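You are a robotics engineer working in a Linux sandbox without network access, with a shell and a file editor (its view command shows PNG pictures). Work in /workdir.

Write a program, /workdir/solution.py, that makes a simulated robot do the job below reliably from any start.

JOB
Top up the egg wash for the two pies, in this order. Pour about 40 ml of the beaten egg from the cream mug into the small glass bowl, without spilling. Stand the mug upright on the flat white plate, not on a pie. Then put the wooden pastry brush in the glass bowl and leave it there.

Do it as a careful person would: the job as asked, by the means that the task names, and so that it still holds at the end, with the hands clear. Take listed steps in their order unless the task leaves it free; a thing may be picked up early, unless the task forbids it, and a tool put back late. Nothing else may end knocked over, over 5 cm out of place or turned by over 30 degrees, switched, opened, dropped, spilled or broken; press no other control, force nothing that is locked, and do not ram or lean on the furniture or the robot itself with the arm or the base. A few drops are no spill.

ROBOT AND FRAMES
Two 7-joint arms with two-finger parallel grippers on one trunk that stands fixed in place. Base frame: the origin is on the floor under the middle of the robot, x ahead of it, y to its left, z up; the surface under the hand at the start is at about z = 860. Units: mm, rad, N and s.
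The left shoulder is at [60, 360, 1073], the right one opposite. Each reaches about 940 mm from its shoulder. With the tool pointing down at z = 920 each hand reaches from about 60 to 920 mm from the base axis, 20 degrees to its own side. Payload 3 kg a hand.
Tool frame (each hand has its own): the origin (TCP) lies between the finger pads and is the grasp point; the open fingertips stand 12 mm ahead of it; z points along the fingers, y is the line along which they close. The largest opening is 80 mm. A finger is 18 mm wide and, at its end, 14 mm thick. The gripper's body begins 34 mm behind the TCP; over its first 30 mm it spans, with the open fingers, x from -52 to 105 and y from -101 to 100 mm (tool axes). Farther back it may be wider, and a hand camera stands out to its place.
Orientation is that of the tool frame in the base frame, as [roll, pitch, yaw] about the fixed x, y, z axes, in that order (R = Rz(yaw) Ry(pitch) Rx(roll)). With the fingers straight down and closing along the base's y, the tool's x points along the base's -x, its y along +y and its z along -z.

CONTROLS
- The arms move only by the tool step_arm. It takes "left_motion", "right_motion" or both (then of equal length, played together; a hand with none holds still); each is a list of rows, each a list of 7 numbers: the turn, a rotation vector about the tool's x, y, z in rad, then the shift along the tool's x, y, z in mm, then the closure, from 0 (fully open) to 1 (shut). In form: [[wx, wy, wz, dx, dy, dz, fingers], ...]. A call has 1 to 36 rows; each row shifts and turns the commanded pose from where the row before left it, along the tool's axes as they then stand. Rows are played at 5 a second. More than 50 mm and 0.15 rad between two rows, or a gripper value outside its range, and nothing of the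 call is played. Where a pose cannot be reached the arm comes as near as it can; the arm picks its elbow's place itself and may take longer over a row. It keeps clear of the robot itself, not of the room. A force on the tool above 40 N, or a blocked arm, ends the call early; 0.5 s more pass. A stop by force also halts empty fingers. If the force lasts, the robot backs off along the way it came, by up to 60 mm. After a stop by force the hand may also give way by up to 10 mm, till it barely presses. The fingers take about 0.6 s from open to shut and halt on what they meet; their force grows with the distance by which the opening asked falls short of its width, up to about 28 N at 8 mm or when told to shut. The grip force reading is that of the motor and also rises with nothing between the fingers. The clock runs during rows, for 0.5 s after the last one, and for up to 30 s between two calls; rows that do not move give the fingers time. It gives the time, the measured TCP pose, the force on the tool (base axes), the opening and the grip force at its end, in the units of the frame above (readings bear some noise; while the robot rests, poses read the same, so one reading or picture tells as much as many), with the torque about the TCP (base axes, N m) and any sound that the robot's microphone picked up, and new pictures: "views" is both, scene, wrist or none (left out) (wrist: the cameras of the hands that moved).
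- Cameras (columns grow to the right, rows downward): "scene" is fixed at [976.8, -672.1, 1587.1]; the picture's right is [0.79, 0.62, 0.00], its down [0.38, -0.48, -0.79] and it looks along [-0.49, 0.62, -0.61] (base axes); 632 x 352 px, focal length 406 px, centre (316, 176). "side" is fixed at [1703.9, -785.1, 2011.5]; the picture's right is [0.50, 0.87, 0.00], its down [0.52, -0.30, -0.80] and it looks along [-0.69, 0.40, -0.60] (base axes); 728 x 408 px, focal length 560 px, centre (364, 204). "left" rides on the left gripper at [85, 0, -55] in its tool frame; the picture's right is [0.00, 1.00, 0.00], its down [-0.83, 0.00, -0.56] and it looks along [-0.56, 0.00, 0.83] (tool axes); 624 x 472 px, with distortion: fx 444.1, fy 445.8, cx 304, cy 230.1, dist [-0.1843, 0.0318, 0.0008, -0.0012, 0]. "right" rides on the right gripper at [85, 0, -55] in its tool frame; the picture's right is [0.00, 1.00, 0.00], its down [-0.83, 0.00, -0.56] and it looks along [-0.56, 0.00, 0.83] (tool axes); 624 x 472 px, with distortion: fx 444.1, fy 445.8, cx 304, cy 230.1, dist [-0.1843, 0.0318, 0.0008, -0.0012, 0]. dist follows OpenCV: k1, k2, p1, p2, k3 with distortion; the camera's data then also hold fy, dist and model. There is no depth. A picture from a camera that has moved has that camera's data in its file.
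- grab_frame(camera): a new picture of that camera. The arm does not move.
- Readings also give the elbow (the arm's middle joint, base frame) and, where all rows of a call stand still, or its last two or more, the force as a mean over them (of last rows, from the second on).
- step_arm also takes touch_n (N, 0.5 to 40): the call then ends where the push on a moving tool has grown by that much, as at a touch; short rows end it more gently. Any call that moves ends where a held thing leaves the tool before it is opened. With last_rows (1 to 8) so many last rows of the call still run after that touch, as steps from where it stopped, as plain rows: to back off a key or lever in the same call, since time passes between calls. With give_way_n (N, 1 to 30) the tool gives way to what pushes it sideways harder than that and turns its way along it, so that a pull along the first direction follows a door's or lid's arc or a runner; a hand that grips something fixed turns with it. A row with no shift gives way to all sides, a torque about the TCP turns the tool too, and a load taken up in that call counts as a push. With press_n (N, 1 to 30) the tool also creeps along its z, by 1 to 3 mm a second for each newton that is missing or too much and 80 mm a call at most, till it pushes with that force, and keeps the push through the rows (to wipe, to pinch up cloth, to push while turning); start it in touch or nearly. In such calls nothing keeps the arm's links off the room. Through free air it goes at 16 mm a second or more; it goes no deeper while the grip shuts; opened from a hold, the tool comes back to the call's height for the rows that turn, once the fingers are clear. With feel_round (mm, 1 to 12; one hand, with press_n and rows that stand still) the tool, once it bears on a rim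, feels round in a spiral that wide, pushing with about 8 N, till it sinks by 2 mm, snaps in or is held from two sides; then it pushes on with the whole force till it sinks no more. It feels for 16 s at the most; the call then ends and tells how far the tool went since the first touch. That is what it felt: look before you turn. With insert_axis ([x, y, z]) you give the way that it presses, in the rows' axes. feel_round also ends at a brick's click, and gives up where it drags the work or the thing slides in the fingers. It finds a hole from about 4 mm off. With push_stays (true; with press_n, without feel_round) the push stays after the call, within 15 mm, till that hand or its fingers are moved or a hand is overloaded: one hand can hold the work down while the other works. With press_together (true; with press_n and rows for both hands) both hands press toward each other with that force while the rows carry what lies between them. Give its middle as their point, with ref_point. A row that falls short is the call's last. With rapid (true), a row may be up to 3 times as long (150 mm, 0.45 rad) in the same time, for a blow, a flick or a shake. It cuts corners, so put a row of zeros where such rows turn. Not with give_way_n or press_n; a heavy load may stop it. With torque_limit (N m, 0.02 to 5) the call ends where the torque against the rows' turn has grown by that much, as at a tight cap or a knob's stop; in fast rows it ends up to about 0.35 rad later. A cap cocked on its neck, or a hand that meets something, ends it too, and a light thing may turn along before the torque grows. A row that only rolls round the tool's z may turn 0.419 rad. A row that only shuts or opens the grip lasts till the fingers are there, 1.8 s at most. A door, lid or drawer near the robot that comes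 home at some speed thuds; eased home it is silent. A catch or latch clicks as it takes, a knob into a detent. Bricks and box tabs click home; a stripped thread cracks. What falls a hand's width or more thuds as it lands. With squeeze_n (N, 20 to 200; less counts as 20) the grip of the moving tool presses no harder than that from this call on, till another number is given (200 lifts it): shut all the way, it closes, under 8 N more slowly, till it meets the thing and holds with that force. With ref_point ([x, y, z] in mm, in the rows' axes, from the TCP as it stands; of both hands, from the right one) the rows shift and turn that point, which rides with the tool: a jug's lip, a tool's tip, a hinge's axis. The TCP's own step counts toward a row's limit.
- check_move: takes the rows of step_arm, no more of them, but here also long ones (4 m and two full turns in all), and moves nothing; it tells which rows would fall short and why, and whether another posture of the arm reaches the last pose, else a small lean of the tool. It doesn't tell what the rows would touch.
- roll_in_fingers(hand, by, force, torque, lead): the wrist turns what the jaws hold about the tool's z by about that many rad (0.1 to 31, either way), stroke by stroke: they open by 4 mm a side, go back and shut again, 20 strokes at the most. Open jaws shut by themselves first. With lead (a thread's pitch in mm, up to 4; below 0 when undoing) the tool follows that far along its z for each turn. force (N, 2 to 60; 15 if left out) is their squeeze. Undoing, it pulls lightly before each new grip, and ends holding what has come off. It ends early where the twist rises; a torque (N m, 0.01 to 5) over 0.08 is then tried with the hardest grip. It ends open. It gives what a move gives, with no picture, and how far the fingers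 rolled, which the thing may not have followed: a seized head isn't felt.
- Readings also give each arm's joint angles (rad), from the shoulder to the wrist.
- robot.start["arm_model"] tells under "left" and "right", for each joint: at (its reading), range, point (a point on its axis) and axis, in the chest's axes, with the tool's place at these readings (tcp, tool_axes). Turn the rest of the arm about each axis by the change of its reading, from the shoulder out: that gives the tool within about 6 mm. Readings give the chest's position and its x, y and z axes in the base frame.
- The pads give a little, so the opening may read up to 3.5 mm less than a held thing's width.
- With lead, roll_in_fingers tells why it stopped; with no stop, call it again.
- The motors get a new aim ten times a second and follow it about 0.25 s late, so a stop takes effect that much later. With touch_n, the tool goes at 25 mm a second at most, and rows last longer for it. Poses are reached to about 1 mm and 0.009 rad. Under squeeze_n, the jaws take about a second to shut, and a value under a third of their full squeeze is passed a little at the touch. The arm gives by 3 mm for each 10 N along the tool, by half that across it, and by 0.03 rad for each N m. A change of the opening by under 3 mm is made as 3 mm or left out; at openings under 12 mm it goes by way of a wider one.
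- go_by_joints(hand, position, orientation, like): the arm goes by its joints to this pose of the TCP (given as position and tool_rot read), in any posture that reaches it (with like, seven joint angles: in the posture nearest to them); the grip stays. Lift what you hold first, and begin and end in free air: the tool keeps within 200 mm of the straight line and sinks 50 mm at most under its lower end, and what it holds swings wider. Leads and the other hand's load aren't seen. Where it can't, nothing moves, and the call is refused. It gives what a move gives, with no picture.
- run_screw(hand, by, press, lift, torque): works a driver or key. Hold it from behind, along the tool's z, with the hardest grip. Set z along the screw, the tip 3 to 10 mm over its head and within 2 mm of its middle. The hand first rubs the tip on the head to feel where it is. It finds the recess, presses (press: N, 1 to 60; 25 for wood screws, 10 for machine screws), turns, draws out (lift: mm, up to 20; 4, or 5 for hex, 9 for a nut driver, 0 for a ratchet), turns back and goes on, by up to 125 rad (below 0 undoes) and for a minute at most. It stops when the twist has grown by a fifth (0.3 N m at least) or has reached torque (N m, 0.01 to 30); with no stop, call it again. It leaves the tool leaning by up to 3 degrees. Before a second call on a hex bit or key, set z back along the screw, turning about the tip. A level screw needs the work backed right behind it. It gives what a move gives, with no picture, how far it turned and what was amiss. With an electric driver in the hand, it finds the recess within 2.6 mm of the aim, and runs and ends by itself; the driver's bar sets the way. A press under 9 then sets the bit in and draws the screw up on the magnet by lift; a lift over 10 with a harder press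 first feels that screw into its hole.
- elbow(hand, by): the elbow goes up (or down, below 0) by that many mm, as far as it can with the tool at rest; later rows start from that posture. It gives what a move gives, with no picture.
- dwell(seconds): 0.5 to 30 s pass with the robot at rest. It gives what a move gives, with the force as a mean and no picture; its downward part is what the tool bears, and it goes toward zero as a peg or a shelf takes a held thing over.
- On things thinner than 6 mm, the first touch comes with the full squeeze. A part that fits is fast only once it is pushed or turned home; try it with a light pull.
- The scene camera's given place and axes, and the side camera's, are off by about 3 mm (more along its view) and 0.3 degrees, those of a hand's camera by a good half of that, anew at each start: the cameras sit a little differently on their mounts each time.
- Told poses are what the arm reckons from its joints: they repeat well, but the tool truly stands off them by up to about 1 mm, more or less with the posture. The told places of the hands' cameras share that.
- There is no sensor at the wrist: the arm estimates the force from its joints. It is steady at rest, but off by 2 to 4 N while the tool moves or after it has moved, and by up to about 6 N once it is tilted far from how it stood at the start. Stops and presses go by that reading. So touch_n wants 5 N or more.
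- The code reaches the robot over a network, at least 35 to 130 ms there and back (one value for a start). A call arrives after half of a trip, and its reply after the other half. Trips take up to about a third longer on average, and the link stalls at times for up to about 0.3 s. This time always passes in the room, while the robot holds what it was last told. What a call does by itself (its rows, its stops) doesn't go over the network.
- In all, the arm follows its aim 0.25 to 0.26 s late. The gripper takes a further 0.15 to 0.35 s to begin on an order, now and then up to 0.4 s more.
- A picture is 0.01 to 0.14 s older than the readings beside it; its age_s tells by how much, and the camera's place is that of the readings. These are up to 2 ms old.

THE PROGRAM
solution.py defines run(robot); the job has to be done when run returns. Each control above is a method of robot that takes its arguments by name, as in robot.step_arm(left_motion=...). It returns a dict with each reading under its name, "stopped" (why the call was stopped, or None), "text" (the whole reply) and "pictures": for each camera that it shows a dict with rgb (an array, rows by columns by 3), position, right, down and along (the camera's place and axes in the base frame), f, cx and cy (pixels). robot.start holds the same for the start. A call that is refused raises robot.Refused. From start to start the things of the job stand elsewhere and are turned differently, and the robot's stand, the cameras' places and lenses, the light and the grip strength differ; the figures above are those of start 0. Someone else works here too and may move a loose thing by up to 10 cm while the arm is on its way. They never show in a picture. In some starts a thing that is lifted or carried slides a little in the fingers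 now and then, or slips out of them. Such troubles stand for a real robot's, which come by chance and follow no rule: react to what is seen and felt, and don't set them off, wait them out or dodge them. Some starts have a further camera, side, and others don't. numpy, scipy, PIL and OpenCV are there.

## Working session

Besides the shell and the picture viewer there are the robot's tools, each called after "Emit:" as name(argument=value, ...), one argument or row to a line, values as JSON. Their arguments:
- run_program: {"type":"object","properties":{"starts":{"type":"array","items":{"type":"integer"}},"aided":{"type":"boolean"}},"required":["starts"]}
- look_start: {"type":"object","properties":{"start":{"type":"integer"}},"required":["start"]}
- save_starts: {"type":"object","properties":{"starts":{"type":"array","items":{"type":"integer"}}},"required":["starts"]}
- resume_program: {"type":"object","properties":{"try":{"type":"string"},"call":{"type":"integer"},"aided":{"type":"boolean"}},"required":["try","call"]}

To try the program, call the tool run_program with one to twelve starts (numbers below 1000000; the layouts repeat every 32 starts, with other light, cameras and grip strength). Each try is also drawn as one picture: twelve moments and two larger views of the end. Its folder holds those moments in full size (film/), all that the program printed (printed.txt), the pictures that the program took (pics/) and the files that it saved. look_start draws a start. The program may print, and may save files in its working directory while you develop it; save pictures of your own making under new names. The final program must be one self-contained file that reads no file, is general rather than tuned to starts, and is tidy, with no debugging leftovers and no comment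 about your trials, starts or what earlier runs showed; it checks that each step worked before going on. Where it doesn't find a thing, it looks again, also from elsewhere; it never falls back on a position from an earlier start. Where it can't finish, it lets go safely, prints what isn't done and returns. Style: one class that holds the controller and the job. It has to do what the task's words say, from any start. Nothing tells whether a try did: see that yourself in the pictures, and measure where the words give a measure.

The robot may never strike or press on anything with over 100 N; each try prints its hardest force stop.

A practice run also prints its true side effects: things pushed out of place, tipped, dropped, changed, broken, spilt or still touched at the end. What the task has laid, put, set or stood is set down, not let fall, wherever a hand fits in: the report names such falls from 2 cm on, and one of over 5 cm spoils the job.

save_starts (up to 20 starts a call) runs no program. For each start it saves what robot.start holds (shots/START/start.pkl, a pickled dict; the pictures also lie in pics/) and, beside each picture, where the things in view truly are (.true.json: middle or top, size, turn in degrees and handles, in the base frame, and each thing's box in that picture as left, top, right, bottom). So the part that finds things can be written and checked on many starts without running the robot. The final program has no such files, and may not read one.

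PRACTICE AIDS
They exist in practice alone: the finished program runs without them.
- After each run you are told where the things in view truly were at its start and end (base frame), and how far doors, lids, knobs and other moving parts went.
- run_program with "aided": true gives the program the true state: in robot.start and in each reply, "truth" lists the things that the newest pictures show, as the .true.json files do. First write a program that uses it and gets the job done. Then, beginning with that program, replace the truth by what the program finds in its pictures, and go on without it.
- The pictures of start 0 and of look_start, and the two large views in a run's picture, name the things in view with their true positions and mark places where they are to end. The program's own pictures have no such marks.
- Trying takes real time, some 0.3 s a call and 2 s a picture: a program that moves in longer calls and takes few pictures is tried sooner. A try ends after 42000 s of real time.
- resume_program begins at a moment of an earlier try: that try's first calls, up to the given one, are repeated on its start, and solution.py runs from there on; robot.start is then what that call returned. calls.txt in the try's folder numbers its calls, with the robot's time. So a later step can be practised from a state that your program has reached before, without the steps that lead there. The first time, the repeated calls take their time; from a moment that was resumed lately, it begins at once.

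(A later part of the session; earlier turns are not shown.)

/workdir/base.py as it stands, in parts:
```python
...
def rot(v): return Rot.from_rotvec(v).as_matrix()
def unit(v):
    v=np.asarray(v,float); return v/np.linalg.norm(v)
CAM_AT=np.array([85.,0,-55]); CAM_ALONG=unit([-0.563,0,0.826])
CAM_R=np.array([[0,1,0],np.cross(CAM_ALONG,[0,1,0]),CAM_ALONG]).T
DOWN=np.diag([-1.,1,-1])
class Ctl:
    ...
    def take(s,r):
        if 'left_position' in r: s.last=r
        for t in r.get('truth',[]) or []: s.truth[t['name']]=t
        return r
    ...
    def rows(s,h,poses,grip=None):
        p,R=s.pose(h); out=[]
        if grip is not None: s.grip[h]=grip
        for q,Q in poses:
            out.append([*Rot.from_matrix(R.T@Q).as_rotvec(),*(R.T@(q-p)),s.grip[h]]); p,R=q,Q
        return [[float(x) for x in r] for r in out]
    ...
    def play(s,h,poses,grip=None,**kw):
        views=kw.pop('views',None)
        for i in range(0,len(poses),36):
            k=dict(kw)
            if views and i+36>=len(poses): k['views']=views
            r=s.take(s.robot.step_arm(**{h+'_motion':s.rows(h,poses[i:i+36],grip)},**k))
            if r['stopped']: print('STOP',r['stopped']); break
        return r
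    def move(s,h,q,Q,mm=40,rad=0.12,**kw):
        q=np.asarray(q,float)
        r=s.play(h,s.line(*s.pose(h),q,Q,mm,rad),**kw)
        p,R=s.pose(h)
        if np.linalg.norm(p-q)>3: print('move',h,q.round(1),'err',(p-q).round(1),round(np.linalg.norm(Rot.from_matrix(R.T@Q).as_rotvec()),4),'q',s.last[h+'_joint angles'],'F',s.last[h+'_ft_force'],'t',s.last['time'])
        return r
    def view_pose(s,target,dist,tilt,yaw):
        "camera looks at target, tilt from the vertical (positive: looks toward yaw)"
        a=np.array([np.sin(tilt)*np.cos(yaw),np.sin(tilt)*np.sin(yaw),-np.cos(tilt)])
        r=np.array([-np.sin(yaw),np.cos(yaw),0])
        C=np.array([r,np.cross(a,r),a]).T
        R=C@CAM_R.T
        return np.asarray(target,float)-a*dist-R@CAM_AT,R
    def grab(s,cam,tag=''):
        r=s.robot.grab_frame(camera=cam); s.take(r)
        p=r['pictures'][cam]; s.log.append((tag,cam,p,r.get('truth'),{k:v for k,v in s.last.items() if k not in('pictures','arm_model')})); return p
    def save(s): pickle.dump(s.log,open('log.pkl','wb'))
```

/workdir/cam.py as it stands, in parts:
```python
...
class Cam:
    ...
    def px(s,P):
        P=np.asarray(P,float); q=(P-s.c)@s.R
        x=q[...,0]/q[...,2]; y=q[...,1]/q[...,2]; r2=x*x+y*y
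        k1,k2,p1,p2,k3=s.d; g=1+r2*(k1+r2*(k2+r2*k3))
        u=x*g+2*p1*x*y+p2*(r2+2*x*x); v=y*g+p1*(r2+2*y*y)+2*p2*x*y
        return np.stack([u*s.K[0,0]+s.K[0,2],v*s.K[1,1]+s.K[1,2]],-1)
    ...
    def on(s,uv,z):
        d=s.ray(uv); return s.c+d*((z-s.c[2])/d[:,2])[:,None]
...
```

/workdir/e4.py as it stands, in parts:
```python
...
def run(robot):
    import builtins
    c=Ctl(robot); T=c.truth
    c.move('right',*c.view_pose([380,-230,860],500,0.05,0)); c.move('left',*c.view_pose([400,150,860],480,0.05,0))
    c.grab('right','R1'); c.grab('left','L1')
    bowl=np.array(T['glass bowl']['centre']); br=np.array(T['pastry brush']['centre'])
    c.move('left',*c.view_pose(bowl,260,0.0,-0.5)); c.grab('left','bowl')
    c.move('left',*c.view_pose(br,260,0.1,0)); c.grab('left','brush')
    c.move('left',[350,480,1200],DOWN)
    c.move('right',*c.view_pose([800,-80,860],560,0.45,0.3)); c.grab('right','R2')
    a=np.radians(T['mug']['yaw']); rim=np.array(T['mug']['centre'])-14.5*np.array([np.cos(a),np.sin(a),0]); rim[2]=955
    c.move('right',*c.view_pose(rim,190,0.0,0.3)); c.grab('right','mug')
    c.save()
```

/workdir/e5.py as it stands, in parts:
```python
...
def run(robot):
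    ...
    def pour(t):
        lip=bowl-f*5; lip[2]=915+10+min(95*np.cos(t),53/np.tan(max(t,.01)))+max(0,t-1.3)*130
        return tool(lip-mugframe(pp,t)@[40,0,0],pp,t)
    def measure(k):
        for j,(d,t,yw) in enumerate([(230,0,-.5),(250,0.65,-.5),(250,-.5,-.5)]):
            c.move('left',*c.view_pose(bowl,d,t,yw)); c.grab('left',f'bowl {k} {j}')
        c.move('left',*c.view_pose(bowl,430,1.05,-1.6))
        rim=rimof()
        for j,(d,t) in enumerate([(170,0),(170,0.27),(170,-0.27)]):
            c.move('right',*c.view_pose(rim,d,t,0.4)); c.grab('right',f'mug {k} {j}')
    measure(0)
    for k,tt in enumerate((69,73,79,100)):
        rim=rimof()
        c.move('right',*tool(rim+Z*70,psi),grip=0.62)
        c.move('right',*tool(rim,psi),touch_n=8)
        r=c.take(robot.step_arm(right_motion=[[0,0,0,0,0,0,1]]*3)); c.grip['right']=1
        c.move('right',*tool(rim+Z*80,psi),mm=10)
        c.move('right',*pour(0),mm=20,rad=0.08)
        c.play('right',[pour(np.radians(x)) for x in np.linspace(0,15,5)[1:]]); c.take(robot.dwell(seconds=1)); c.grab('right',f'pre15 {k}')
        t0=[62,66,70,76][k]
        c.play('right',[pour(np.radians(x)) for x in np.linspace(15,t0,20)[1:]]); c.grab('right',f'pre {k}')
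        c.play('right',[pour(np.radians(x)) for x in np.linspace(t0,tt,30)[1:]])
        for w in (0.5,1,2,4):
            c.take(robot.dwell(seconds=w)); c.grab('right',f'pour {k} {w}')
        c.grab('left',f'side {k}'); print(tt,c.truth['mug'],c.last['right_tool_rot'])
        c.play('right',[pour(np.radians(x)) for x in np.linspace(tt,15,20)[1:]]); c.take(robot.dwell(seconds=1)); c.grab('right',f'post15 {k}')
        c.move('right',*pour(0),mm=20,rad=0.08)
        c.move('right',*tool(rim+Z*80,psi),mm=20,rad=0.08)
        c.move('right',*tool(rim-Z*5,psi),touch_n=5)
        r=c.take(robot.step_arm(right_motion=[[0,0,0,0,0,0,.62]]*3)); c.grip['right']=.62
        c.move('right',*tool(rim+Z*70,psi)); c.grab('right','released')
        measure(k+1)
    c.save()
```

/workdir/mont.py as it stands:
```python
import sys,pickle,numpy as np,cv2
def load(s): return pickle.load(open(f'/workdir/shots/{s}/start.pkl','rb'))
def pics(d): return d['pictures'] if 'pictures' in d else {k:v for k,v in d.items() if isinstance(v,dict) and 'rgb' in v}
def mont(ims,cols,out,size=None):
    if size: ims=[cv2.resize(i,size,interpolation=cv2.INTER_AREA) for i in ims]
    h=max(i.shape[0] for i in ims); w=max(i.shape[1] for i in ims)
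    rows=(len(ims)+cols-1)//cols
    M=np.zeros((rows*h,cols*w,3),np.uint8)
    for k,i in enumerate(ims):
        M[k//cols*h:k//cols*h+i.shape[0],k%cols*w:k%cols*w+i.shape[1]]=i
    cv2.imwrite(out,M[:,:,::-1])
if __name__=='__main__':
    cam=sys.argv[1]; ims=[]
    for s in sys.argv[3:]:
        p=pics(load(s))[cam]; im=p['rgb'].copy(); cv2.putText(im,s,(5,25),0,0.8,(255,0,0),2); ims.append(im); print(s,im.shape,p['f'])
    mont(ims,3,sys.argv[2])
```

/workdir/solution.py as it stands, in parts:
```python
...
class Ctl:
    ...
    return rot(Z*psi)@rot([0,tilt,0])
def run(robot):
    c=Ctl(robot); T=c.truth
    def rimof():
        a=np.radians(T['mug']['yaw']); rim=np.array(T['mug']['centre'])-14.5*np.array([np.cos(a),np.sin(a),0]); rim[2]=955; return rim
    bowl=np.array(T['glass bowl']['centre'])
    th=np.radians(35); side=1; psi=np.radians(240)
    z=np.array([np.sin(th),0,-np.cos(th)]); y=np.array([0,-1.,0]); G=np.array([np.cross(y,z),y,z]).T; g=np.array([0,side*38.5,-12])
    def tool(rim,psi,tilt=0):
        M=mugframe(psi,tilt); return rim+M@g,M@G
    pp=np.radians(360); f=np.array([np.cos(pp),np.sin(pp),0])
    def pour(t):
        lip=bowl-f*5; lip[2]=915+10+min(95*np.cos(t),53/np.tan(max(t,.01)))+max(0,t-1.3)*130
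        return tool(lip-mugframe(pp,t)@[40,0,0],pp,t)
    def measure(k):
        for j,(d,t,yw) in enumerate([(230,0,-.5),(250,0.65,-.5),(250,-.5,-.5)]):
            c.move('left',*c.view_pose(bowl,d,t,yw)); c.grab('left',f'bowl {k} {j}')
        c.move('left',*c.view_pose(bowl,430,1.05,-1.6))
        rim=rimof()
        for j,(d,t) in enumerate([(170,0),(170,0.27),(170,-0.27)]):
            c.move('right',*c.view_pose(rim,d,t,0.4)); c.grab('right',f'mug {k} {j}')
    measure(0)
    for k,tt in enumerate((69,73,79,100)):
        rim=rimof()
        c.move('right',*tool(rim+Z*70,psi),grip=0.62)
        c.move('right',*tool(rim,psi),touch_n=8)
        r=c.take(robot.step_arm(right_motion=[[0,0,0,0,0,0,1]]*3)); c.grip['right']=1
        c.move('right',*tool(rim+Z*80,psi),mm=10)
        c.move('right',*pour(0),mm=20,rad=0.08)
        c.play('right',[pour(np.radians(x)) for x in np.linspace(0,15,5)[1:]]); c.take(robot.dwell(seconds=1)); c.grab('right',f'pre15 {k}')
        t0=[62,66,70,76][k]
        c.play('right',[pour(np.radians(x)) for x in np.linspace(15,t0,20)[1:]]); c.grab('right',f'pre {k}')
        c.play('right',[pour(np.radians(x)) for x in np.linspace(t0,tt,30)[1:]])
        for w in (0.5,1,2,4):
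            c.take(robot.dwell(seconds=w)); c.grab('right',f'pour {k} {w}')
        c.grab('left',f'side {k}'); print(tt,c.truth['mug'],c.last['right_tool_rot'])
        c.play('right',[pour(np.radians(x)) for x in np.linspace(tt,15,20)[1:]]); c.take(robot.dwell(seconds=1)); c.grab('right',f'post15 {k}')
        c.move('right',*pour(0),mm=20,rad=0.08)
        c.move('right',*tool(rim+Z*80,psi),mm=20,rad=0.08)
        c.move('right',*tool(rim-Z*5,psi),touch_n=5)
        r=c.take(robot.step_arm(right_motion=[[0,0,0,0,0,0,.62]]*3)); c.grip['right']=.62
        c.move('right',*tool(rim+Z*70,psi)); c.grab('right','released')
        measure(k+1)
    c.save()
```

View /workdir/v/a.png

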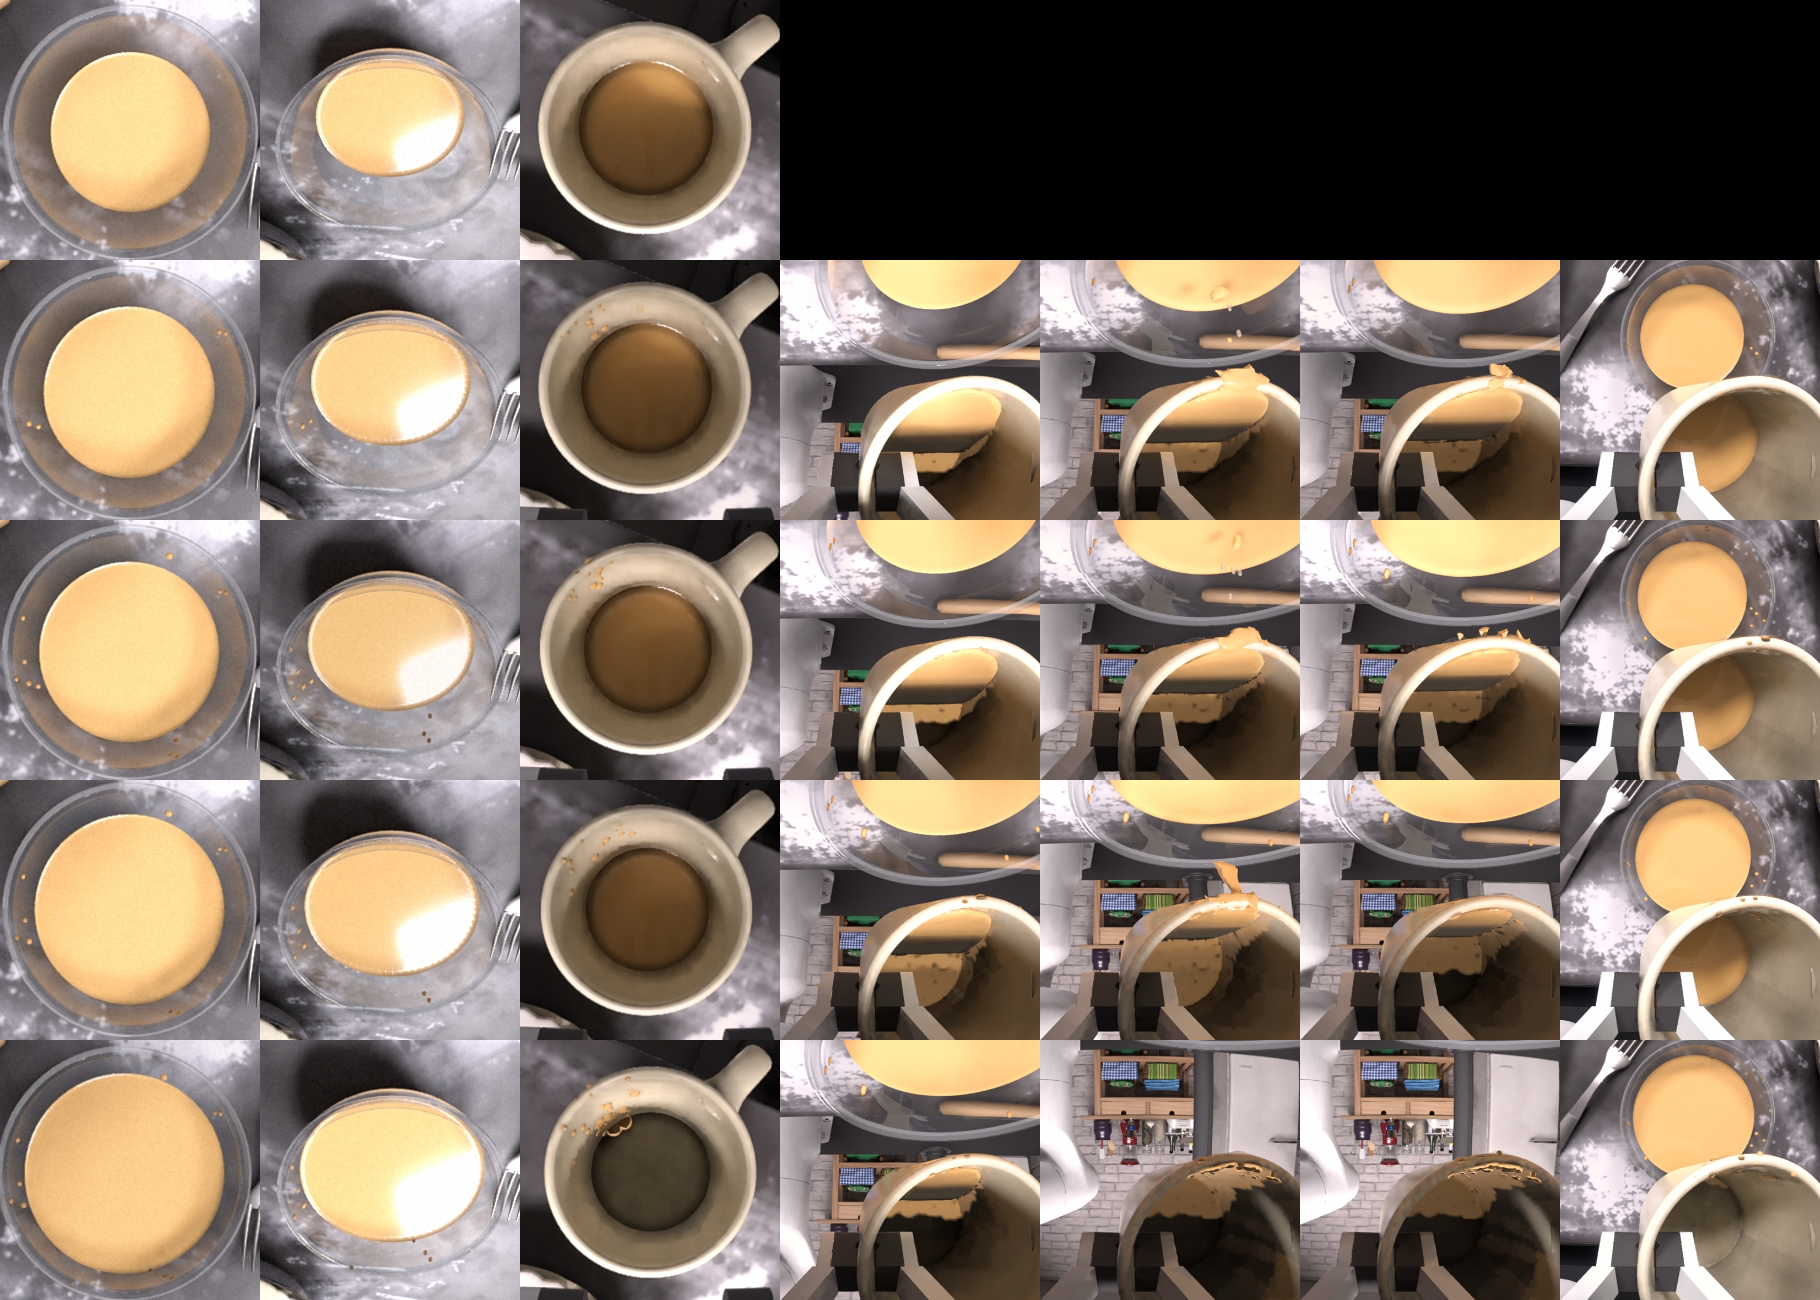

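```bash
cd /workdir; cat > cal.py <<'E'
import pickle,numpy as np,cv2
from cam import *; from scipy.optimize import least_squares; from scipy.ndimage import gaussian_filter1d as gf
def feat(cam,kind):
    im=cam.rgb.astype(np.float32)+4
    if kind=='lum': return np.log(im.mean(2))
    if kind=='rb': return (im[...,0]-im[...,2])/100
    if kind=='R': return im[...,0]/100
    if kind=='sat': return np.log(im[...,0]/im[...,2])
def edges(cam,F,c,r,w,sign,angs=np.arange(0,360,4)):
    a=np.radians(angs); d=np.c_[np.cos(a),np.sin(a),0*a]; rr=r+np.arange(-w,w+.01,.1)
    P=c+d[:,None]*rr[None,:,None]; uv=cam.px(P).astype(np.float32)
    S=cv2.remap(F,uv[...,0],uv[...,1],cv2.INTER_LINEAR,borderValue=np.nan); G=sign*gf(S,4,axis=1,order=1)
    ok=np.isfinite(G).all(1); G=np.nan_to_num(G); k=G.argmax(1); ok&=(k>0)&(k<len(rr)-1)
    return uv[np.arange(len(a)),k][ok],G.max(1)[ok]
def fit(cams,kind,c,r,sign,ws=(6,3,2),angs=None,fixz=False):
    c=np.array(c,float)
    for w in ws:
        E=[edges(m,feat(m,kind),c,r,w,sign,*([angs[i]] if angs else []))[0] for i,m in enumerate(cams)]
        def res(x): return np.concatenate([np.linalg.norm(m.on(e,c[2] if fixz else x[2])[:,:2]-x[:2],axis=1)-x[3] for m,e in zip(cams,E)])
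        s=least_squares(res,[*c,r],loss='cauchy',f_scale=.3); c=s.x[:3]; r=s.x[3]
    return c,r,np.median(abs(s.fun))
if __name__=='__main__':
    L=pickle.load(open('runs/008_start2/log.pkl','rb')); D={l[0]:Cam(l[2]) for l in L}; T={l[0]:l[3] for l in L}
    np.set_printoptions(precision=2,suppress=True)
    for kind in ('rb','R'):
      z,r=882,40; prev=None; V=0
      for k in range(5):
        cams=[D[f'bowl {k} {j}'] for j in range(3)]
        an=[np.arange(0,360,4),np.arange(-90,90,4)-28,np.arange(90,270,4)-28]
        c,r,e=fit(cams,kind,[421,167,z],r,-1,angs=an); z=c[2]
        if prev is not None: V+=np.pi*(z-prev[0])*(r*r+r*prev[1]+prev[1]**2)/3000
        prev=(z,r); print(kind,k,c,round(r,2),round(e,2),'V',round(V,1)); z+=3; r+=2
    for k in range(5):
        t=[x for x in T[f'mug {k} 0'] if x['name']=='mug'][0]; a=np.radians(t['yaw']); rim=np.array(t['centre'])-14.5*np.array([np.cos(a),np.sin(a),0]); rim[2]=955
        cams=[D[f'mug {k} {j}'] for j in range(3)]
        co,ro,e=fit(cams,'lum',rim,40.5,-1,ws=(3,2,1)); ci,ri,e2=fit(cams,'lum',rim,37,1,ws=(2,1.5,1))
        print('rim',rim,co,round(ro,2),round(e,2),'inner',ci,round(ri,2),round(e2,2))
        for kind,sg in (('sat',-1),('lum',1)):
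            cl,rl,e=fit(cams,kind,[co[0],co[1],[890,885,880,875,868][k]],36,sg,ws=(4,3,1.5)); print('    egg',kind,cl,round(rl,2),round(e,2))
E
python3 cal.py
```

```text
rb 0 [420.82 166.98 880.94] 42.6 0.11 V 0
rb 1 [420.72 167.26 884.89] 45.06 0.13 V 23.8
rb 2 [420.59 167.26 887.65] 46.66 0.11 V 42.1
rb 3 [420.71 167.25 890.89] 48.71 0.08 V 65.2
rb 4 [420.44 167.38 895.  ] 50.28 0.11 V 96.9
R 0 [420.74 166.96 880.87] 42.52 0.14 V 0
R 1 [420.77 167.26 885.23] 44.93 0.11 V 26.2
R 2 [420.59 167.21 887.86] 46.57 0.11 V 43.5
R 3 [420.64 167.23 890.81] 48.67 0.12 V 64.5
R 4 [420.38 167.33 894.61] 50.35 0.14 V 93.7
rim [ 340.8  -215.81  955.  ] [ 340.1  -217.18  954.37] 41.26 0.19 inner [ 340.45 -217.05  954.91] 37.3 0.15
    egg sat [ 339.86 -217.01  890.43] 35.45 0.15
    egg lum [ 339.86 -217.04  890.69] 35.53 0.16
rim [ 340.92 -216.58  955.  ] [ 340.86 -217.47  955.33] 41.0 0.16 inner [ 341.22 -217.38  955.65] 37.16 0.14
    egg sat [ 340.66 -217.34  886.13] 35.15 0.15
    egg lum [ 340.66 -217.32  886.75] 35.19 0.13
rim [ 342.03 -217.36  955.  ] [ 341.62 -218.3   954.71] 41.18 0.19 inner [ 342.02 -218.22  955.36] 37.23 0.18
    egg sat [ 341.4  -218.15  881.59] 35.0 0.21
    egg lum [ 341.42 -218.14  882.01] 35.09 0.13
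rim [ 343.25 -217.9   955.  ] [ 343.45 -218.22  955.41] 40.92 0.12 inner [ 343.86 -218.01  955.71] 37.07 0.14
    egg sat [ 343.15 -218.01  875.75] 34.7 0.16
    egg lum [ 343.2  -218.    876.21] 34.77 0.18
rim [ 344.63 -219.96  955.  ] [ 344.31 -220.03  954.57] 41.18 0.2 inner [ 344.64 -219.84  955.06] 37.26 0.18
    egg sat [ 343.96 -219.87  866.49] 34.69 0.13
    egg lum [ 343.95 -219.85  866.3 ] 34.77 0.15
```

```bash
cd /workdir; cat > cal2.py <<'E'
from cal import *
L=pickle.load(open('runs/008_start2/log.pkl','rb')); D={l[0]:Cam(l[2]) for l in L}; T={l[0]:l[3] for l in L}
np.set_printoptions(precision=2,suppress=True)
def rb(z): return np.interp(z,[870,881,891,897,915],[34.5,42.6,48.5,51,55])
def rm(z): return np.interp(z,[866.4,876,890,955],[34.3,34.75,35.5,37.2])
def vol(f,a,b): z=np.linspace(a,b,200); return np.trapezoid(np.pi*f(z)**2,z)/1000
def level(cam,kind,c,f,sg,ws):
    c=np.array(c,float)
    for w in ws:
        e=edges(cam,feat(cam,kind),c,f(c[2]),w,sg)[0]
        s=least_squares(lambda x: np.linalg.norm(cam.on(e,x[2])[:,:2]-x[:2],axis=1)-f(x[2]),c,loss='cauchy',f_scale=.3); c=s.x
    return c
for name in ('bowl %d 0','bowl %d 1','bowl %d 2'):
    z=[level(D[name%k],'rb',[421,167,881+3.5*k],rb,-1,(4,2,2))[2] for k in range(5)]
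    print(name,np.array(z),np.array([vol(rb,z[0],x) for x in z]))
z=[level(D[n],'rb',[421,167,881+3.5*k],rb,-1,(4,2,2)) for k,n in enumerate(['pre15 0']+[f'post15 {k}' for k in range(4)])]
print(np.array(z),np.array([vol(rb,z[0][2],x[2]) for x in z]))
for kind,sg in(('sat',-1),('lum',1)):
  for j in range(3):
    z=[]
    for k,c in enumerate([[340,-217,890],[340.7,-217.3,886],[341.4,-218,881.5],[343,-218,876],[344,-220,866]]):
        cam=D[f'mug {k} {j}']; z.append(level(cam,kind,c,rm,sg,(2,1.5,1))[2])
    print(kind,j,np.array(z),np.array([vol(rm,x,z[0]) for x in z]))
for k in range(4):
    for n in [f'pre {k}']+[f'pour {k} {w}' for w in (0.5,1,2,4)]:
        cam=D[n]; c=np.array([420.8,167.,881+3.5*k])
        try:
            for w in (5,3,2):
                e=edges(cam,feat(cam,'rb'),c,rb(c[2]),w,-1,np.arange(130,230,1.))[0]
                s=least_squares(lambda x: np.linalg.norm(cam.on(e,x[0])[:,:2]-c[:2],axis=1)-rb(x[0]),c[2:],loss='cauchy',f_scale=.3); c[2]=s.x[0]
            print(n,len(e),c[2].round(2),round(vol(rb,881,c[2]),1),np.median(abs(s.fun)).round(2))
        except Exception as x: pass
E
python3 cal2.py
```

```text
bowl %d 0 [880.99 885.05 887.78 891.25 895.11] [ 0.   24.47 42.48 67.2  96.79]
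bowl %d 1 [880.9  884.96 887.84 891.12 894.95] [ 0.   24.41 43.39 66.73 96.06]
bowl %d 2 [880.78 885.05 887.98 891.58 895.44] [  0.    25.65  45.06  70.81 100.61]
[[424.1  163.97 881.78]
 [424.07 164.19 886.03]
 [424.31 164.39 888.84]
 [424.3  164.32 892.64]
 [424.09 164.48 896.53]] [  0.    26.25  45.22  73.1  103.64]
sat 0 [889.83 885.18 881.43 875.75 868.74] [ 0.   18.28 32.83 54.56 80.88]
sat 1 [888.82 884.61 880.45 875.16 867.49] [ 0.   16.5  32.6  52.76 81.51]
sat 2 [891.29 886.48 882.25 877.02 869.41] [ 0.   18.99 35.46 55.52 84.18]
lum 0 [890.46 885.75 881.95 876.28 869.03] [ 0.   18.57 33.33 55.03 82.29]
lum 1 [889.79 885.63 881.48 876.2  867.82] [ 0.   16.34 32.47 52.67 84.12]
lum 2 [891.51 886.68 882.4  877.09 869.62] [ 0.   19.08 35.75 56.11 84.26]
pre 0 100 878.99 -11.1 0.87
pour 0 0.5 100 881.73 4.2 0.7
pour 0 1 100 882.33 7.7 0.71
pour 0 2 100 882.61 9.4 0.74
pour 0 4 100 883.0 11.7 0.72
pre 1 100 882.18 6.8 0.87
pour 1 0.5 100 884.79 22.8 0.73
pour 1 1 100 885.26 25.8 0.62
pour 1 2 100 885.52 27.4 0.67
pour 1 4 100 885.96 30.3 0.77
pre 2 100 885.08 24.6 1.0
pour 2 0.5 100 888.62 48.2 0.49
pour 2 1 100 889.57 54.9 0.97
pour 2 2 100 890.02 58.1 0.68
pour 2 4 100 888.41 46.7 0.97
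pre 3 100 888.73 49.0 0.82
```

```bash
cd /workdir; python3 - <<'E'
s=open('e5.py').read()
s=s.replace("for k,tt in enumerate((69,73,79,100)):\n","for k,tt in enumerate((55,110)):\n        if k==1: bowl=np.array([700.,-20,887])\n")
s=s.replace("t0=[62,66,70,76][k]","t0=[50,60][k]").replace("for w in (0.5,1,2,4):","for w in (6,):").replace("max(0,t-1.3)*130","max(0,t-1.3)*80")
s=s.replace("        for j,(d,t,yw) in enumerate([(230,0,-.5),(250,0.65,-.5),(250,-.5,-.5)]):\n            c.move('left',*c.view_pose(bowl,d,t,yw)); c.grab('left',f'bowl {k} {j}')\n        c.move('left',*c.view_pose(bowl,430,1.05,-1.6))\n","        c.move('left',[350,480,1200],DOWN)\n")
open('e6.py','w').write(s)
E
cat base.py e6.py > solution.py
```

```text
(no output)
```

Emit:
run_program(
  starts=[2],
  aided=true,
)

```text
start 2: the program crashed; ended at 110 s after 52 calls; force stops 0; side effects: mug tipped; spilled 12 ml or g; mug is still touched; something was spilt; picture: runs/009_start2/film.png
truly, at the start (base frame, mm): mug middle [328.0, -209.0, 907.0], turned 152.0 degrees; glass bowl middle [421.0, 167.0, 887.0], turned 90.0 degrees; side plate middle [867.0, -157.0, 870.0], turned 179.0 degrees; pastry brush middle [321.0, 51.0, 869.0], turned -87.0 degrees; rolling pin middle [609.0, 280.0, 881.0], turned -15.0 degrees; fork middle [441.0, 259.0, 866.0], turned -38.0 degrees; meat pie middle [497.0, -242.0, 881.0], turned 90.0 degrees; flour bag middle [577.0, -471.0, 946.0], turned 134.0 degrees; frying pan middle [671.0, 595.0, 903.0], turned 70.0 degrees; meat pie middle [498.0, -22.0, 881.0], turned 90.0 degrees
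truly, at the end (base frame, mm): mug middle [616.0, -46.0, 963.0], turned -91.0 degrees; glass bowl middle [421.0, 167.0, 887.0], turned 90.0 degrees; side plate middle [867.0, -157.0, 870.0], turned 179.0 degrees; pastry brush middle [321.0, 51.0, 869.0], turned -87.0 degrees; meat pie middle [498.0, -22.0, 881.0], turned 90.0 degrees; rolling pin middle [609.0, 280.0, 881.0], turned -15.0 degrees; meat pie middle [497.0, -242.0, 881.0], turned 90.0 degrees; fork middle [441.0, 259.0, 866.0], turned -38.0 degrees; frying pan middle [671.0, 595.0, 903.0], turned 70.0 degrees
55 {'name': 'mug', 'centre': [354.0, 153.0, 966.0], 'size': [116.0, 78.0, 95.0], 'yaw': -89.0, 'tilt': 54, 'foot_top_z': [903.0, 1028.0], 'handles': [[361.0, 99.0, 968.0]]} [3.138, 0.344, 0.005]
STOP stopped in row 3 (right hand): the force on the tool changed by as much as was asked; the commanded pose now lies on the row's line, as far along as the tool got
move right [ 374.1 -235.1  938. ] err [-0.9  0.5  6.2] 0.0035 q [0.302, -0.112, 0.229, 2.532, -0.278, 1.271, -0.363] F [-1.4, 0.8, -2.9] t 62.9
110 {'name': 'mug', 'centre': [616.0, -46.0, 963.0], 'size': [116.0, 78.0, 95.0], 'yaw': -91.0, 'tilt': 67, 'foot_top_z': [904.0, 1022.0], 'handles': [[623.0, -100.0, 962.0]]} [-3.138, 0.557, -0.011]
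Traceback (most recent call last):
  File "solution.py", line 93, in run
    c.play('right',[pour(np.radians(x)) for x in np.linspace(tt,15,20)[1:]]); c.take(robot.dwell(seconds=1)); c.grab('right',f'post15 {k}')
    ~~~~~~^^^^^^^^^^^^^^^^^^^^^^^^^^^^^^^^^^^^^^^^^^^^^^^^^^^^^^^^^^^^^^^^^^
  File "solution.py", line 36, in play
    r=s.take(s.robot.step_arm(**{h+'_motion':s.rows(h,poses[i:i+36],grip)},**k))
             ~~~~~~~~~~~~~~~~^^^^^^^^^^^^^^^^^^^^^^^^^^^^^^^^^^^^^^^^^^^^^^^^^^
Refused: row 1 steps farther than a row can; nothing moved
```

```bash
cd /workdir; python3 - <<'E'
s=open('e6.py').read()
s=s.replace("np.array([700.,-20,887])","np.array([590.,-135,887]); up=25").replace("    measure(0)","    measure(0); up=0").replace("lip[2]=915+10+","lip[2]=915+10+up+")
s=s.replace("def run(robot):","def run(robot):\n    try: run2(robot)\n    finally: CC.save()\ndef run2(robot):\n    global CC").replace("c=Ctl(robot);","CC=c=Ctl(robot);")
s=s.replace("c.grab('left',f'side {k}'); ","").replace("(55,110)","(55,115)")
s=s.replace("        c.play('right',[pour(np.radians(x)) for x in np.linspace(tt,15,20)[1:]])","        if k==1: c.take(robot.dwell(seconds=10)); c.grab('right','end'); return\n        c.play('right',[pour(np.radians(x)) for x in np.linspace(tt,15,20)[1:]])")
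open('e6.py','w').write(s)
open('e7.py','w').write(s.replace("(55,115)","(73,115)").replace("t0=[50,60][k]","t0=[62,68][k]"))
E
cat base.py e6.py > solution.py
```

```text
(no output)
```

Emit:
run_program(
  starts=[2],
  aided=true,
)

```text
start 2: the program ran to its end; ended at 118 s after 51 calls; force stops 0; side effects: mug tipped; spilled 91 ml or g; mug is still touched; something was spilt; picture: runs/010_start2/film.png
truly, at the start (base frame, mm): mug middle [328.0, -209.0, 907.0], turned 152.0 degrees; glass bowl middle [421.0, 167.0, 887.0], turned 90.0 degrees; side plate middle [867.0, -157.0, 870.0], turned 179.0 degrees; pastry brush middle [321.0, 51.0, 869.0], turned -87.0 degrees; rolling pin middle [609.0, 280.0, 881.0], turned -15.0 degrees; fork middle [441.0, 259.0, 866.0], turned -38.0 degrees; meat pie middle [497.0, -242.0, 881.0], turned 90.0 degrees; flour bag middle [577.0, -471.0, 946.0], turned 134.0 degrees; frying pan middle [671.0, 595.0, 903.0], turned 70.0 degrees; meat pie middle [498.0, -22.0, 881.0], turned 90.0 degrees
truly, at the end (base frame, mm): mug middle [544.0, -151.0, 1014.0], turned -93.0 degrees; glass bowl middle [421.0, 167.0, 887.0], turned 90.0 degrees; side plate middle [867.0, -157.0, 870.0], turned 179.0 degrees; pastry brush middle [321.0, 51.0, 869.0], turned -87.0 degrees; meat pie middle [498.0, -22.0, 881.0], turned 90.0 degrees; meat pie middle [497.0, -242.0, 881.0], turned 90.0 degrees; flour bag middle [577.0, -471.0, 946.0], turned 134.0 degrees; rolling pin middle [609.0, 280.0, 881.0], turned -15.0 degrees; fork middle [441.0, 259.0, 866.0], turned -38.0 degrees; frying pan middle [671.0, 595.0, 903.0], turned 70.0 degrees
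55 {'name': 'mug', 'centre': [354.0, 152.0, 966.0], 'size': [116.0, 78.0, 95.0], 'yaw': -90.0, 'tilt': 54, 'foot_top_z': [903.0, 1029.0], 'handles': [[361.0, 99.0, 967.0]]} [-3.138, 0.344, 0.0]
STOP stopped in row 3 (right hand): the force on the tool changed by as much as was asked; the commanded pose now lies on the row's line, as far along as the tool got
move right [ 374.1 -235.1  938. ] err [-0.4 -0.4  6.3] 0.004 q [0.297, -0.108, 0.232, 2.529, -0.278, 1.274, -0.367] F [-0.9, 1.0, -2.2] t 62.9
115 {'name': 'mug', 'centre': [544.0, -151.0, 1014.0], 'size': [116.0, 78.0, 95.0], 'yaw': -93.0, 'tilt': 102, 'foot_top_z': [962.0, 1066.0], 'handles': [[550.0, -205.0, 1009.0]]} [3.131, 1.167, -0.012]
```

```bash
cd /workdir; cat base.py e7.py > solution.py
```

```text
(no output)
```

Emit:
run_program(
  starts=[2],
  aided=true,
)

```text
start 2: the program ran to its end; ended at 119 s after 51 calls; force stops 0; side effects: mug tipped; spilled 57 ml or g; mug is still touched; something was spilt; picture: runs/011_start2/film.png
truly, at the start (base frame, mm): mug middle [328.0, -209.0, 907.0], turned 152.0 degrees; glass bowl middle [421.0, 167.0, 887.0], turned 90.0 degrees; side plate middle [867.0, -157.0, 870.0], turned 179.0 degrees; pastry brush middle [321.0, 51.0, 869.0], turned -87.0 degrees; rolling pin middle [609.0, 280.0, 881.0], turned -15.0 degrees; fork middle [441.0, 259.0, 866.0], turned -38.0 degrees; meat pie middle [497.0, -242.0, 881.0], turned 90.0 degrees; flour bag middle [577.0, -471.0, 946.0], turned 134.0 degrees; frying pan middle [671.0, 595.0, 903.0], turned 70.0 degrees; meat pie middle [498.0, -22.0, 881.0], turned 90.0 degrees
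truly, at the end (base frame, mm): mug middle [540.0, -151.0, 1014.0], turned -93.0 degrees; glass bowl middle [421.0, 167.0, 887.0], turned 90.0 degrees; side plate middle [867.0, -157.0, 870.0], turned 179.0 degrees; pastry brush middle [321.0, 51.0, 869.0], turned -87.0 degrees; meat pie middle [498.0, -22.0, 881.0], turned 90.0 degrees; meat pie middle [497.0, -242.0, 881.0], turned 90.0 degrees; flour bag middle [577.0, -471.0, 946.0], turned 134.0 degrees; fork middle [441.0, 259.0, 866.0], turned -38.0 degrees; rolling pin middle [609.0, 280.0, 881.0], turned -15.0 degrees; frying pan middle [671.0, 595.0, 903.0], turned 70.0 degrees
73 {'name': 'mug', 'centre': [359.0, 153.0, 962.0], 'size': [116.0, 78.0, 95.0], 'yaw': -91.0, 'tilt': 72, 'foot_top_z': [908.0, 1017.0], 'handles': [[366.0, 99.0, 962.0]]} [3.14, 0.66, -0.002]
STOP stopped in row 3 (right hand): the force on the tool changed by as much as was asked; the commanded pose now lies on the row's line, as far along as the tool got
move right [ 374.1 -235.1  938. ] err [ 0.1 -0.4  6. ] 0.0082 q [0.3, -0.108, 0.227, 2.529, -0.276, 1.272, -0.37] F [-0.5, 0.8, -1.5] t 62.8
115 {'name': 'mug', 'centre': [540.0, -151.0, 1014.0], 'size': [116.0, 78.0, 95.0], 'yaw': -93.0, 'tilt': 105, 'foot_top_z': [962.0, 1067.0], 'handles': [[545.0, -205.0, 1010.0]]} [3.115, 1.216, -0.033]
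```

```bash
cd /workdir; cat > cal3.py <<'E'
exec(open('cal2.py').read().split("for name in")[0])
for run in ('010','011'):
    L=pickle.load(open(f'runs/{run}_start2/log.pkl','rb')); D={l[0]:Cam(l[2]) for l in L}
    z=[level(D[n],'rb',[421,167,z0],rb,-1,(4,2,2)) for z0,n in ((881,'pre15 0'),(881 if run=='010' else 887,'post15 0'))]
    print(run,np.array(z),np.array([vol(rb,z[0][2],x[2]) for x in z]))
    for j in range(3):
        z=[level(D[f'mug {k} {j}'],'lum',[340.5,-217,890 if run=='010' or k==0 else 882],rm,1,(2,1.5,1))[2] for k in (0,1)]
        print('  mug',np.array(z),round(vol(rm,z[1],z[0]),1))
L=pickle.load(open(f'runs/006_start2/log.pkl','rb')); D={l[0]:Cam(l[2]) for l in L}
z=[level(D[n],'rb',[421,167,z0],rb,-1,(4,2,2)) for z0,n in ((881,'bowl0'),(883,'bowl1'))]; print(np.array(z),vol(rb,z[0][2],z[1][2]))
z=[level(D[n],'lum',c,rm,1,(3,1.5,1)) for c,n in (([340.5,-217,890],'mug0'),([341.5,-218,887],'mug1'))]; print(np.array(z),vol(rm,z[1][2],z[0][2]))
E
python3 cal3.py
```

```text
010 [[424.33 164.17 881.79]
 [424.26 164.11 881.77]] [ 0.   -0.12]
  mug [890.45 890.42] 0.1
  mug [890.07 890.19] -0.5
  mug [891.39 891.4 ] -0.1
011 [[424.29 164.18 881.79]
 [424.27 164.21 888.22]] [ 0.   40.86]
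  mug [890.47 882.71] 30.4
  mug [889.81 882.65] 28.0
  mug [891.42 883.41] 31.5
[[420.71 167.27 880.93]
 [420.73 167.26 882.92]] 11.646504488053823
[[ 339.97 -216.59  889.34]
 [ 341.78 -217.94  887.04]] 9.070029008707653
```

```bash
cd /workdir; cat > cal4.py <<'E'
exec(open('cal2.py').read().split("for name in")[0])
from mont import mont
from base import CAM_AT,CAM_R,Rot
ims=[]
for run,n,z in (('011','pre15 0',881),('011','pre 0',881),('006','over',881)):
    L=pickle.load(open(f'runs/{run}_start2/log.pkl','rb')); l=[x for x in L if x[0]==n][0]; cam=Cam(l[2])
    p=np.array(l[4]['right_position']); R=Rot.from_euler('xyz',l[4]['right_tool_rot']).as_matrix()
    print(R.T@(cam.c-p),(R.T@cam.R).round(4).tolist())
    im=cam.rgb.copy(); a=np.radians(np.arange(0,360,5))
    for zz,r in ((z,rb(z)),(915,57.5)):
        for u in cam.px(np.c_[421+r*np.cos(a),167+r*np.sin(a),0*a+zz]): cv2.circle(im,tuple(np.round(u).astype(int).tolist()),1,(0,255,0),-1)
    ims.append(im)
mont(ims,3,'v/a.png')
E
python3 cal4.py
```

```text
[ 84.99  -0.6  -55.57] [[0.0004, -0.8275, -0.5614], [1.0, 0.0013, -0.0011], [0.0016, -0.5614, 0.8275]]
[ 84.77  -0.36 -55.28] [[0.0007, -0.8277, -0.5611], [1.0, 0.0014, -0.001], [0.0016, -0.5611, 0.8277]]
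[ 84.75   0.09 -55.59] [[-0.0001, -0.8267, -0.5628], [1.0, 0.0008, -0.0012], [0.0015, -0.5628, 0.8267]]
```

View /workdir/v/a.png

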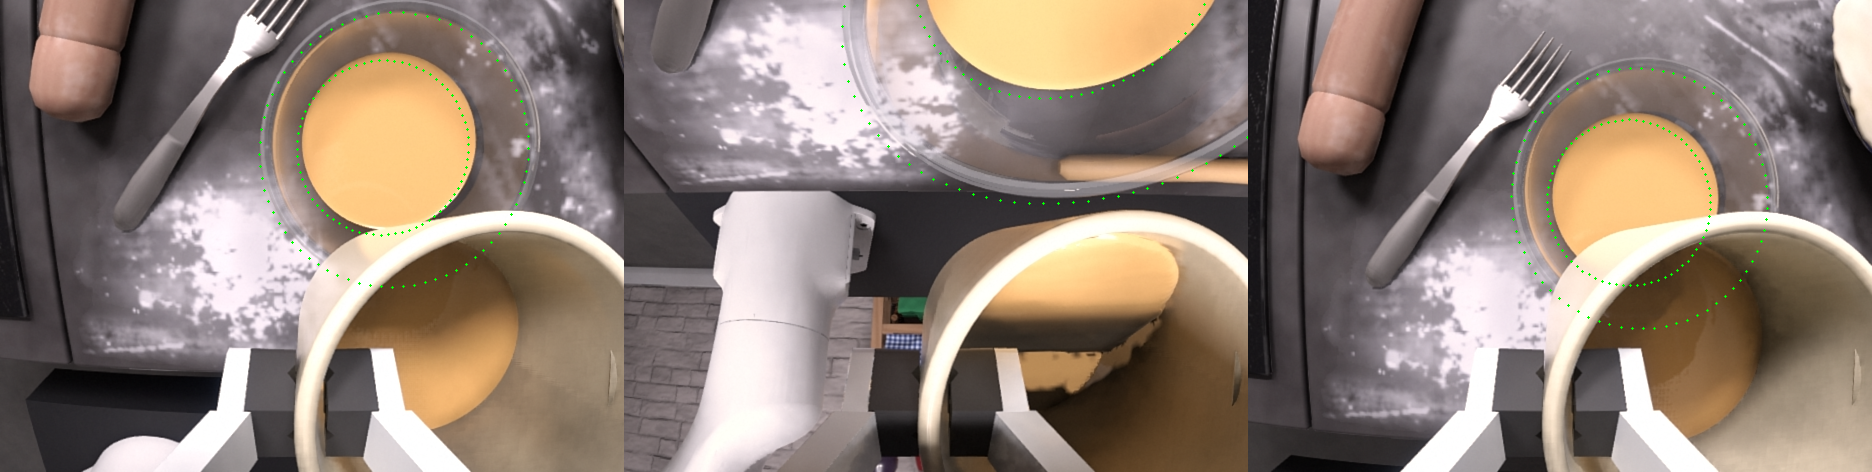

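```bash
cd /workdir; cat > e8.py <<'E'
Z=np.array([0,0,1.])
def mugframe(psi,tilt=0):
    return rot(Z*psi)@rot([0,tilt,0])
def run(robot):
    try: run2(robot)
    finally: CC.save()
def run2(robot):
    global CC
    CC=c=Ctl(robot); T=c.truth
    a=np.radians(T['mug']['yaw']); rim=np.array(T['mug']['centre'])-14.5*np.array([np.cos(a),np.sin(a),0]); rim[2]=955
    bowl=np.array(T['glass bowl']['centre']); plate=np.array(T['side plate']['centre']); br=np.array(T['pastry brush']['centre'])
    th=np.radians(35); side=1; psi=a+np.radians(110)
    z=np.array([np.sin(th),0,-np.cos(th)]); y=np.array([0,-1.,0]); G=np.array([np.cross(y,z),y,z]).T; g=np.array([0,side*38.5,-12])
    def tool(rim,psi,tilt=0):
        M=mugframe(psi,tilt); return rim+M@g,M@G
    c.move('left',[350,480,1200],DOWN)
    c.move('right',*c.view_pose([800,-80,860],560,0.45,0.3)); c.grab('right','R2')
    c.move('right',*c.view_pose(plate,300,0.8,0.3)); c.grab('right','plate')
    c.move('right',*c.view_pose(rim,190,0.0,0.3))
    c.move('right',*tool(rim+Z*70,psi),grip=0.62)
    c.move('right',*tool(rim,psi),touch_n=8)
    r=c.take(robot.step_arm(right_motion=[[0,0,0,0,0,0,1]]*3)); c.grip['right']=1
    c.move('right',*tool(rim+Z*70,psi),mm=10)
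    c.move('right',*tool(np.array([600,-100,1030]),np.radians(370)),mm=25,rad=.1)
    sh=np.array([60,-360,0]); d=plate-sh; d[2]=0; az=np.arctan2(d[1],d[0]); d=unit(d)
    for h in (-20,-10,0,10,20,30):
        poses=[tool(sh+d*k+Z*965,az+np.radians(h)) for k in np.arange(840,951,10)]
        r=robot.check_move(right_motion=c.rows('right',poses)); print(h,{k:v for k,v in r.items() if k not in('truth',)})
    for k in (780,840,880,900):
        c.move('right',*tool(sh+d*k+Z*1020,az+.2),mm=20); c.grab('right',f'plate {k}'); print(c.last['right_joint angles'],c.last['right_ft_force'])
    r=c.move('right',*tool(sh+d*900+Z*955,az+.2),mm=5,touch_n=5); print(r['text'],c.truth['mug']); c.grab('right','down')
    r=c.take(robot.step_arm(right_motion=[[0,0,0,0,0,0,.62]]*3)); c.grip['right']=.62;  c.grab('right','open'); print(c.truth['mug'])
    c.move('right',*tool(sh+d*885+Z*1010,az+.2)); c.grab('right','up'); print(c.truth['mug'])
    c.move('right',*tool(sh+d*700+Z*1120,az))
    # brush
    a=np.radians(T['pastry brush']['yaw']); f=np.array([np.cos(a),np.sin(a),0]); tip=br+f*95; tip[2]=867
    def brush(tip,psi,dip):
        M=mugframe(psi,dip); return tip+M@[-135,0,0],M@DOWN
    c.move('left',*brush(tip+Z*100,a,0),grip=.5); c.grab('left','pre')
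    p,R=brush(tip,a,0); p[2]=874; c.move('left',p,R,touch_n=8)
    r=c.take(robot.step_arm(left_motion=[[0,0,0,0,0,0,1]]*3)); c.grip['left']=1; print(r['left_finger_gap']); c.grab('left','held')
    tip[2]=874
    c.move('left',*brush(tip+Z*80,a,0),mm=20); c.grab('left','lifted'); print(c.truth['pastry brush'])
    goal=bowl+f*26; goal[2]=860+22+7*np.cos(.48)
    c.move('left',*brush(goal+Z*70,a,.48),mm=25); c.grab('left','over'); print(c.truth['pastry brush'])
    c.move('left',*brush(goal,a,.48),touch_n=5); c.grab('left','in'); print(c.truth['pastry brush'])
    r=c.take(robot.step_arm(left_motion=[[0,0,0,0,0,0,.5]]*3)); c.grip['left']=.5; c.take(robot.dwell(seconds=2)); c.grab('left','open'); print(c.truth['pastry brush'])
    c.move('left',*brush(goal+Z*100,a,.48)); c.take(robot.dwell(seconds=8)); c.grab('left','up'); print(c.truth['pastry brush'])
    c.move('left',*c.view_pose(bowl,250,0.9,0)); c.grab('left','side')
E
cat base.py e8.py > solution.py
```

```text
(no output)
```

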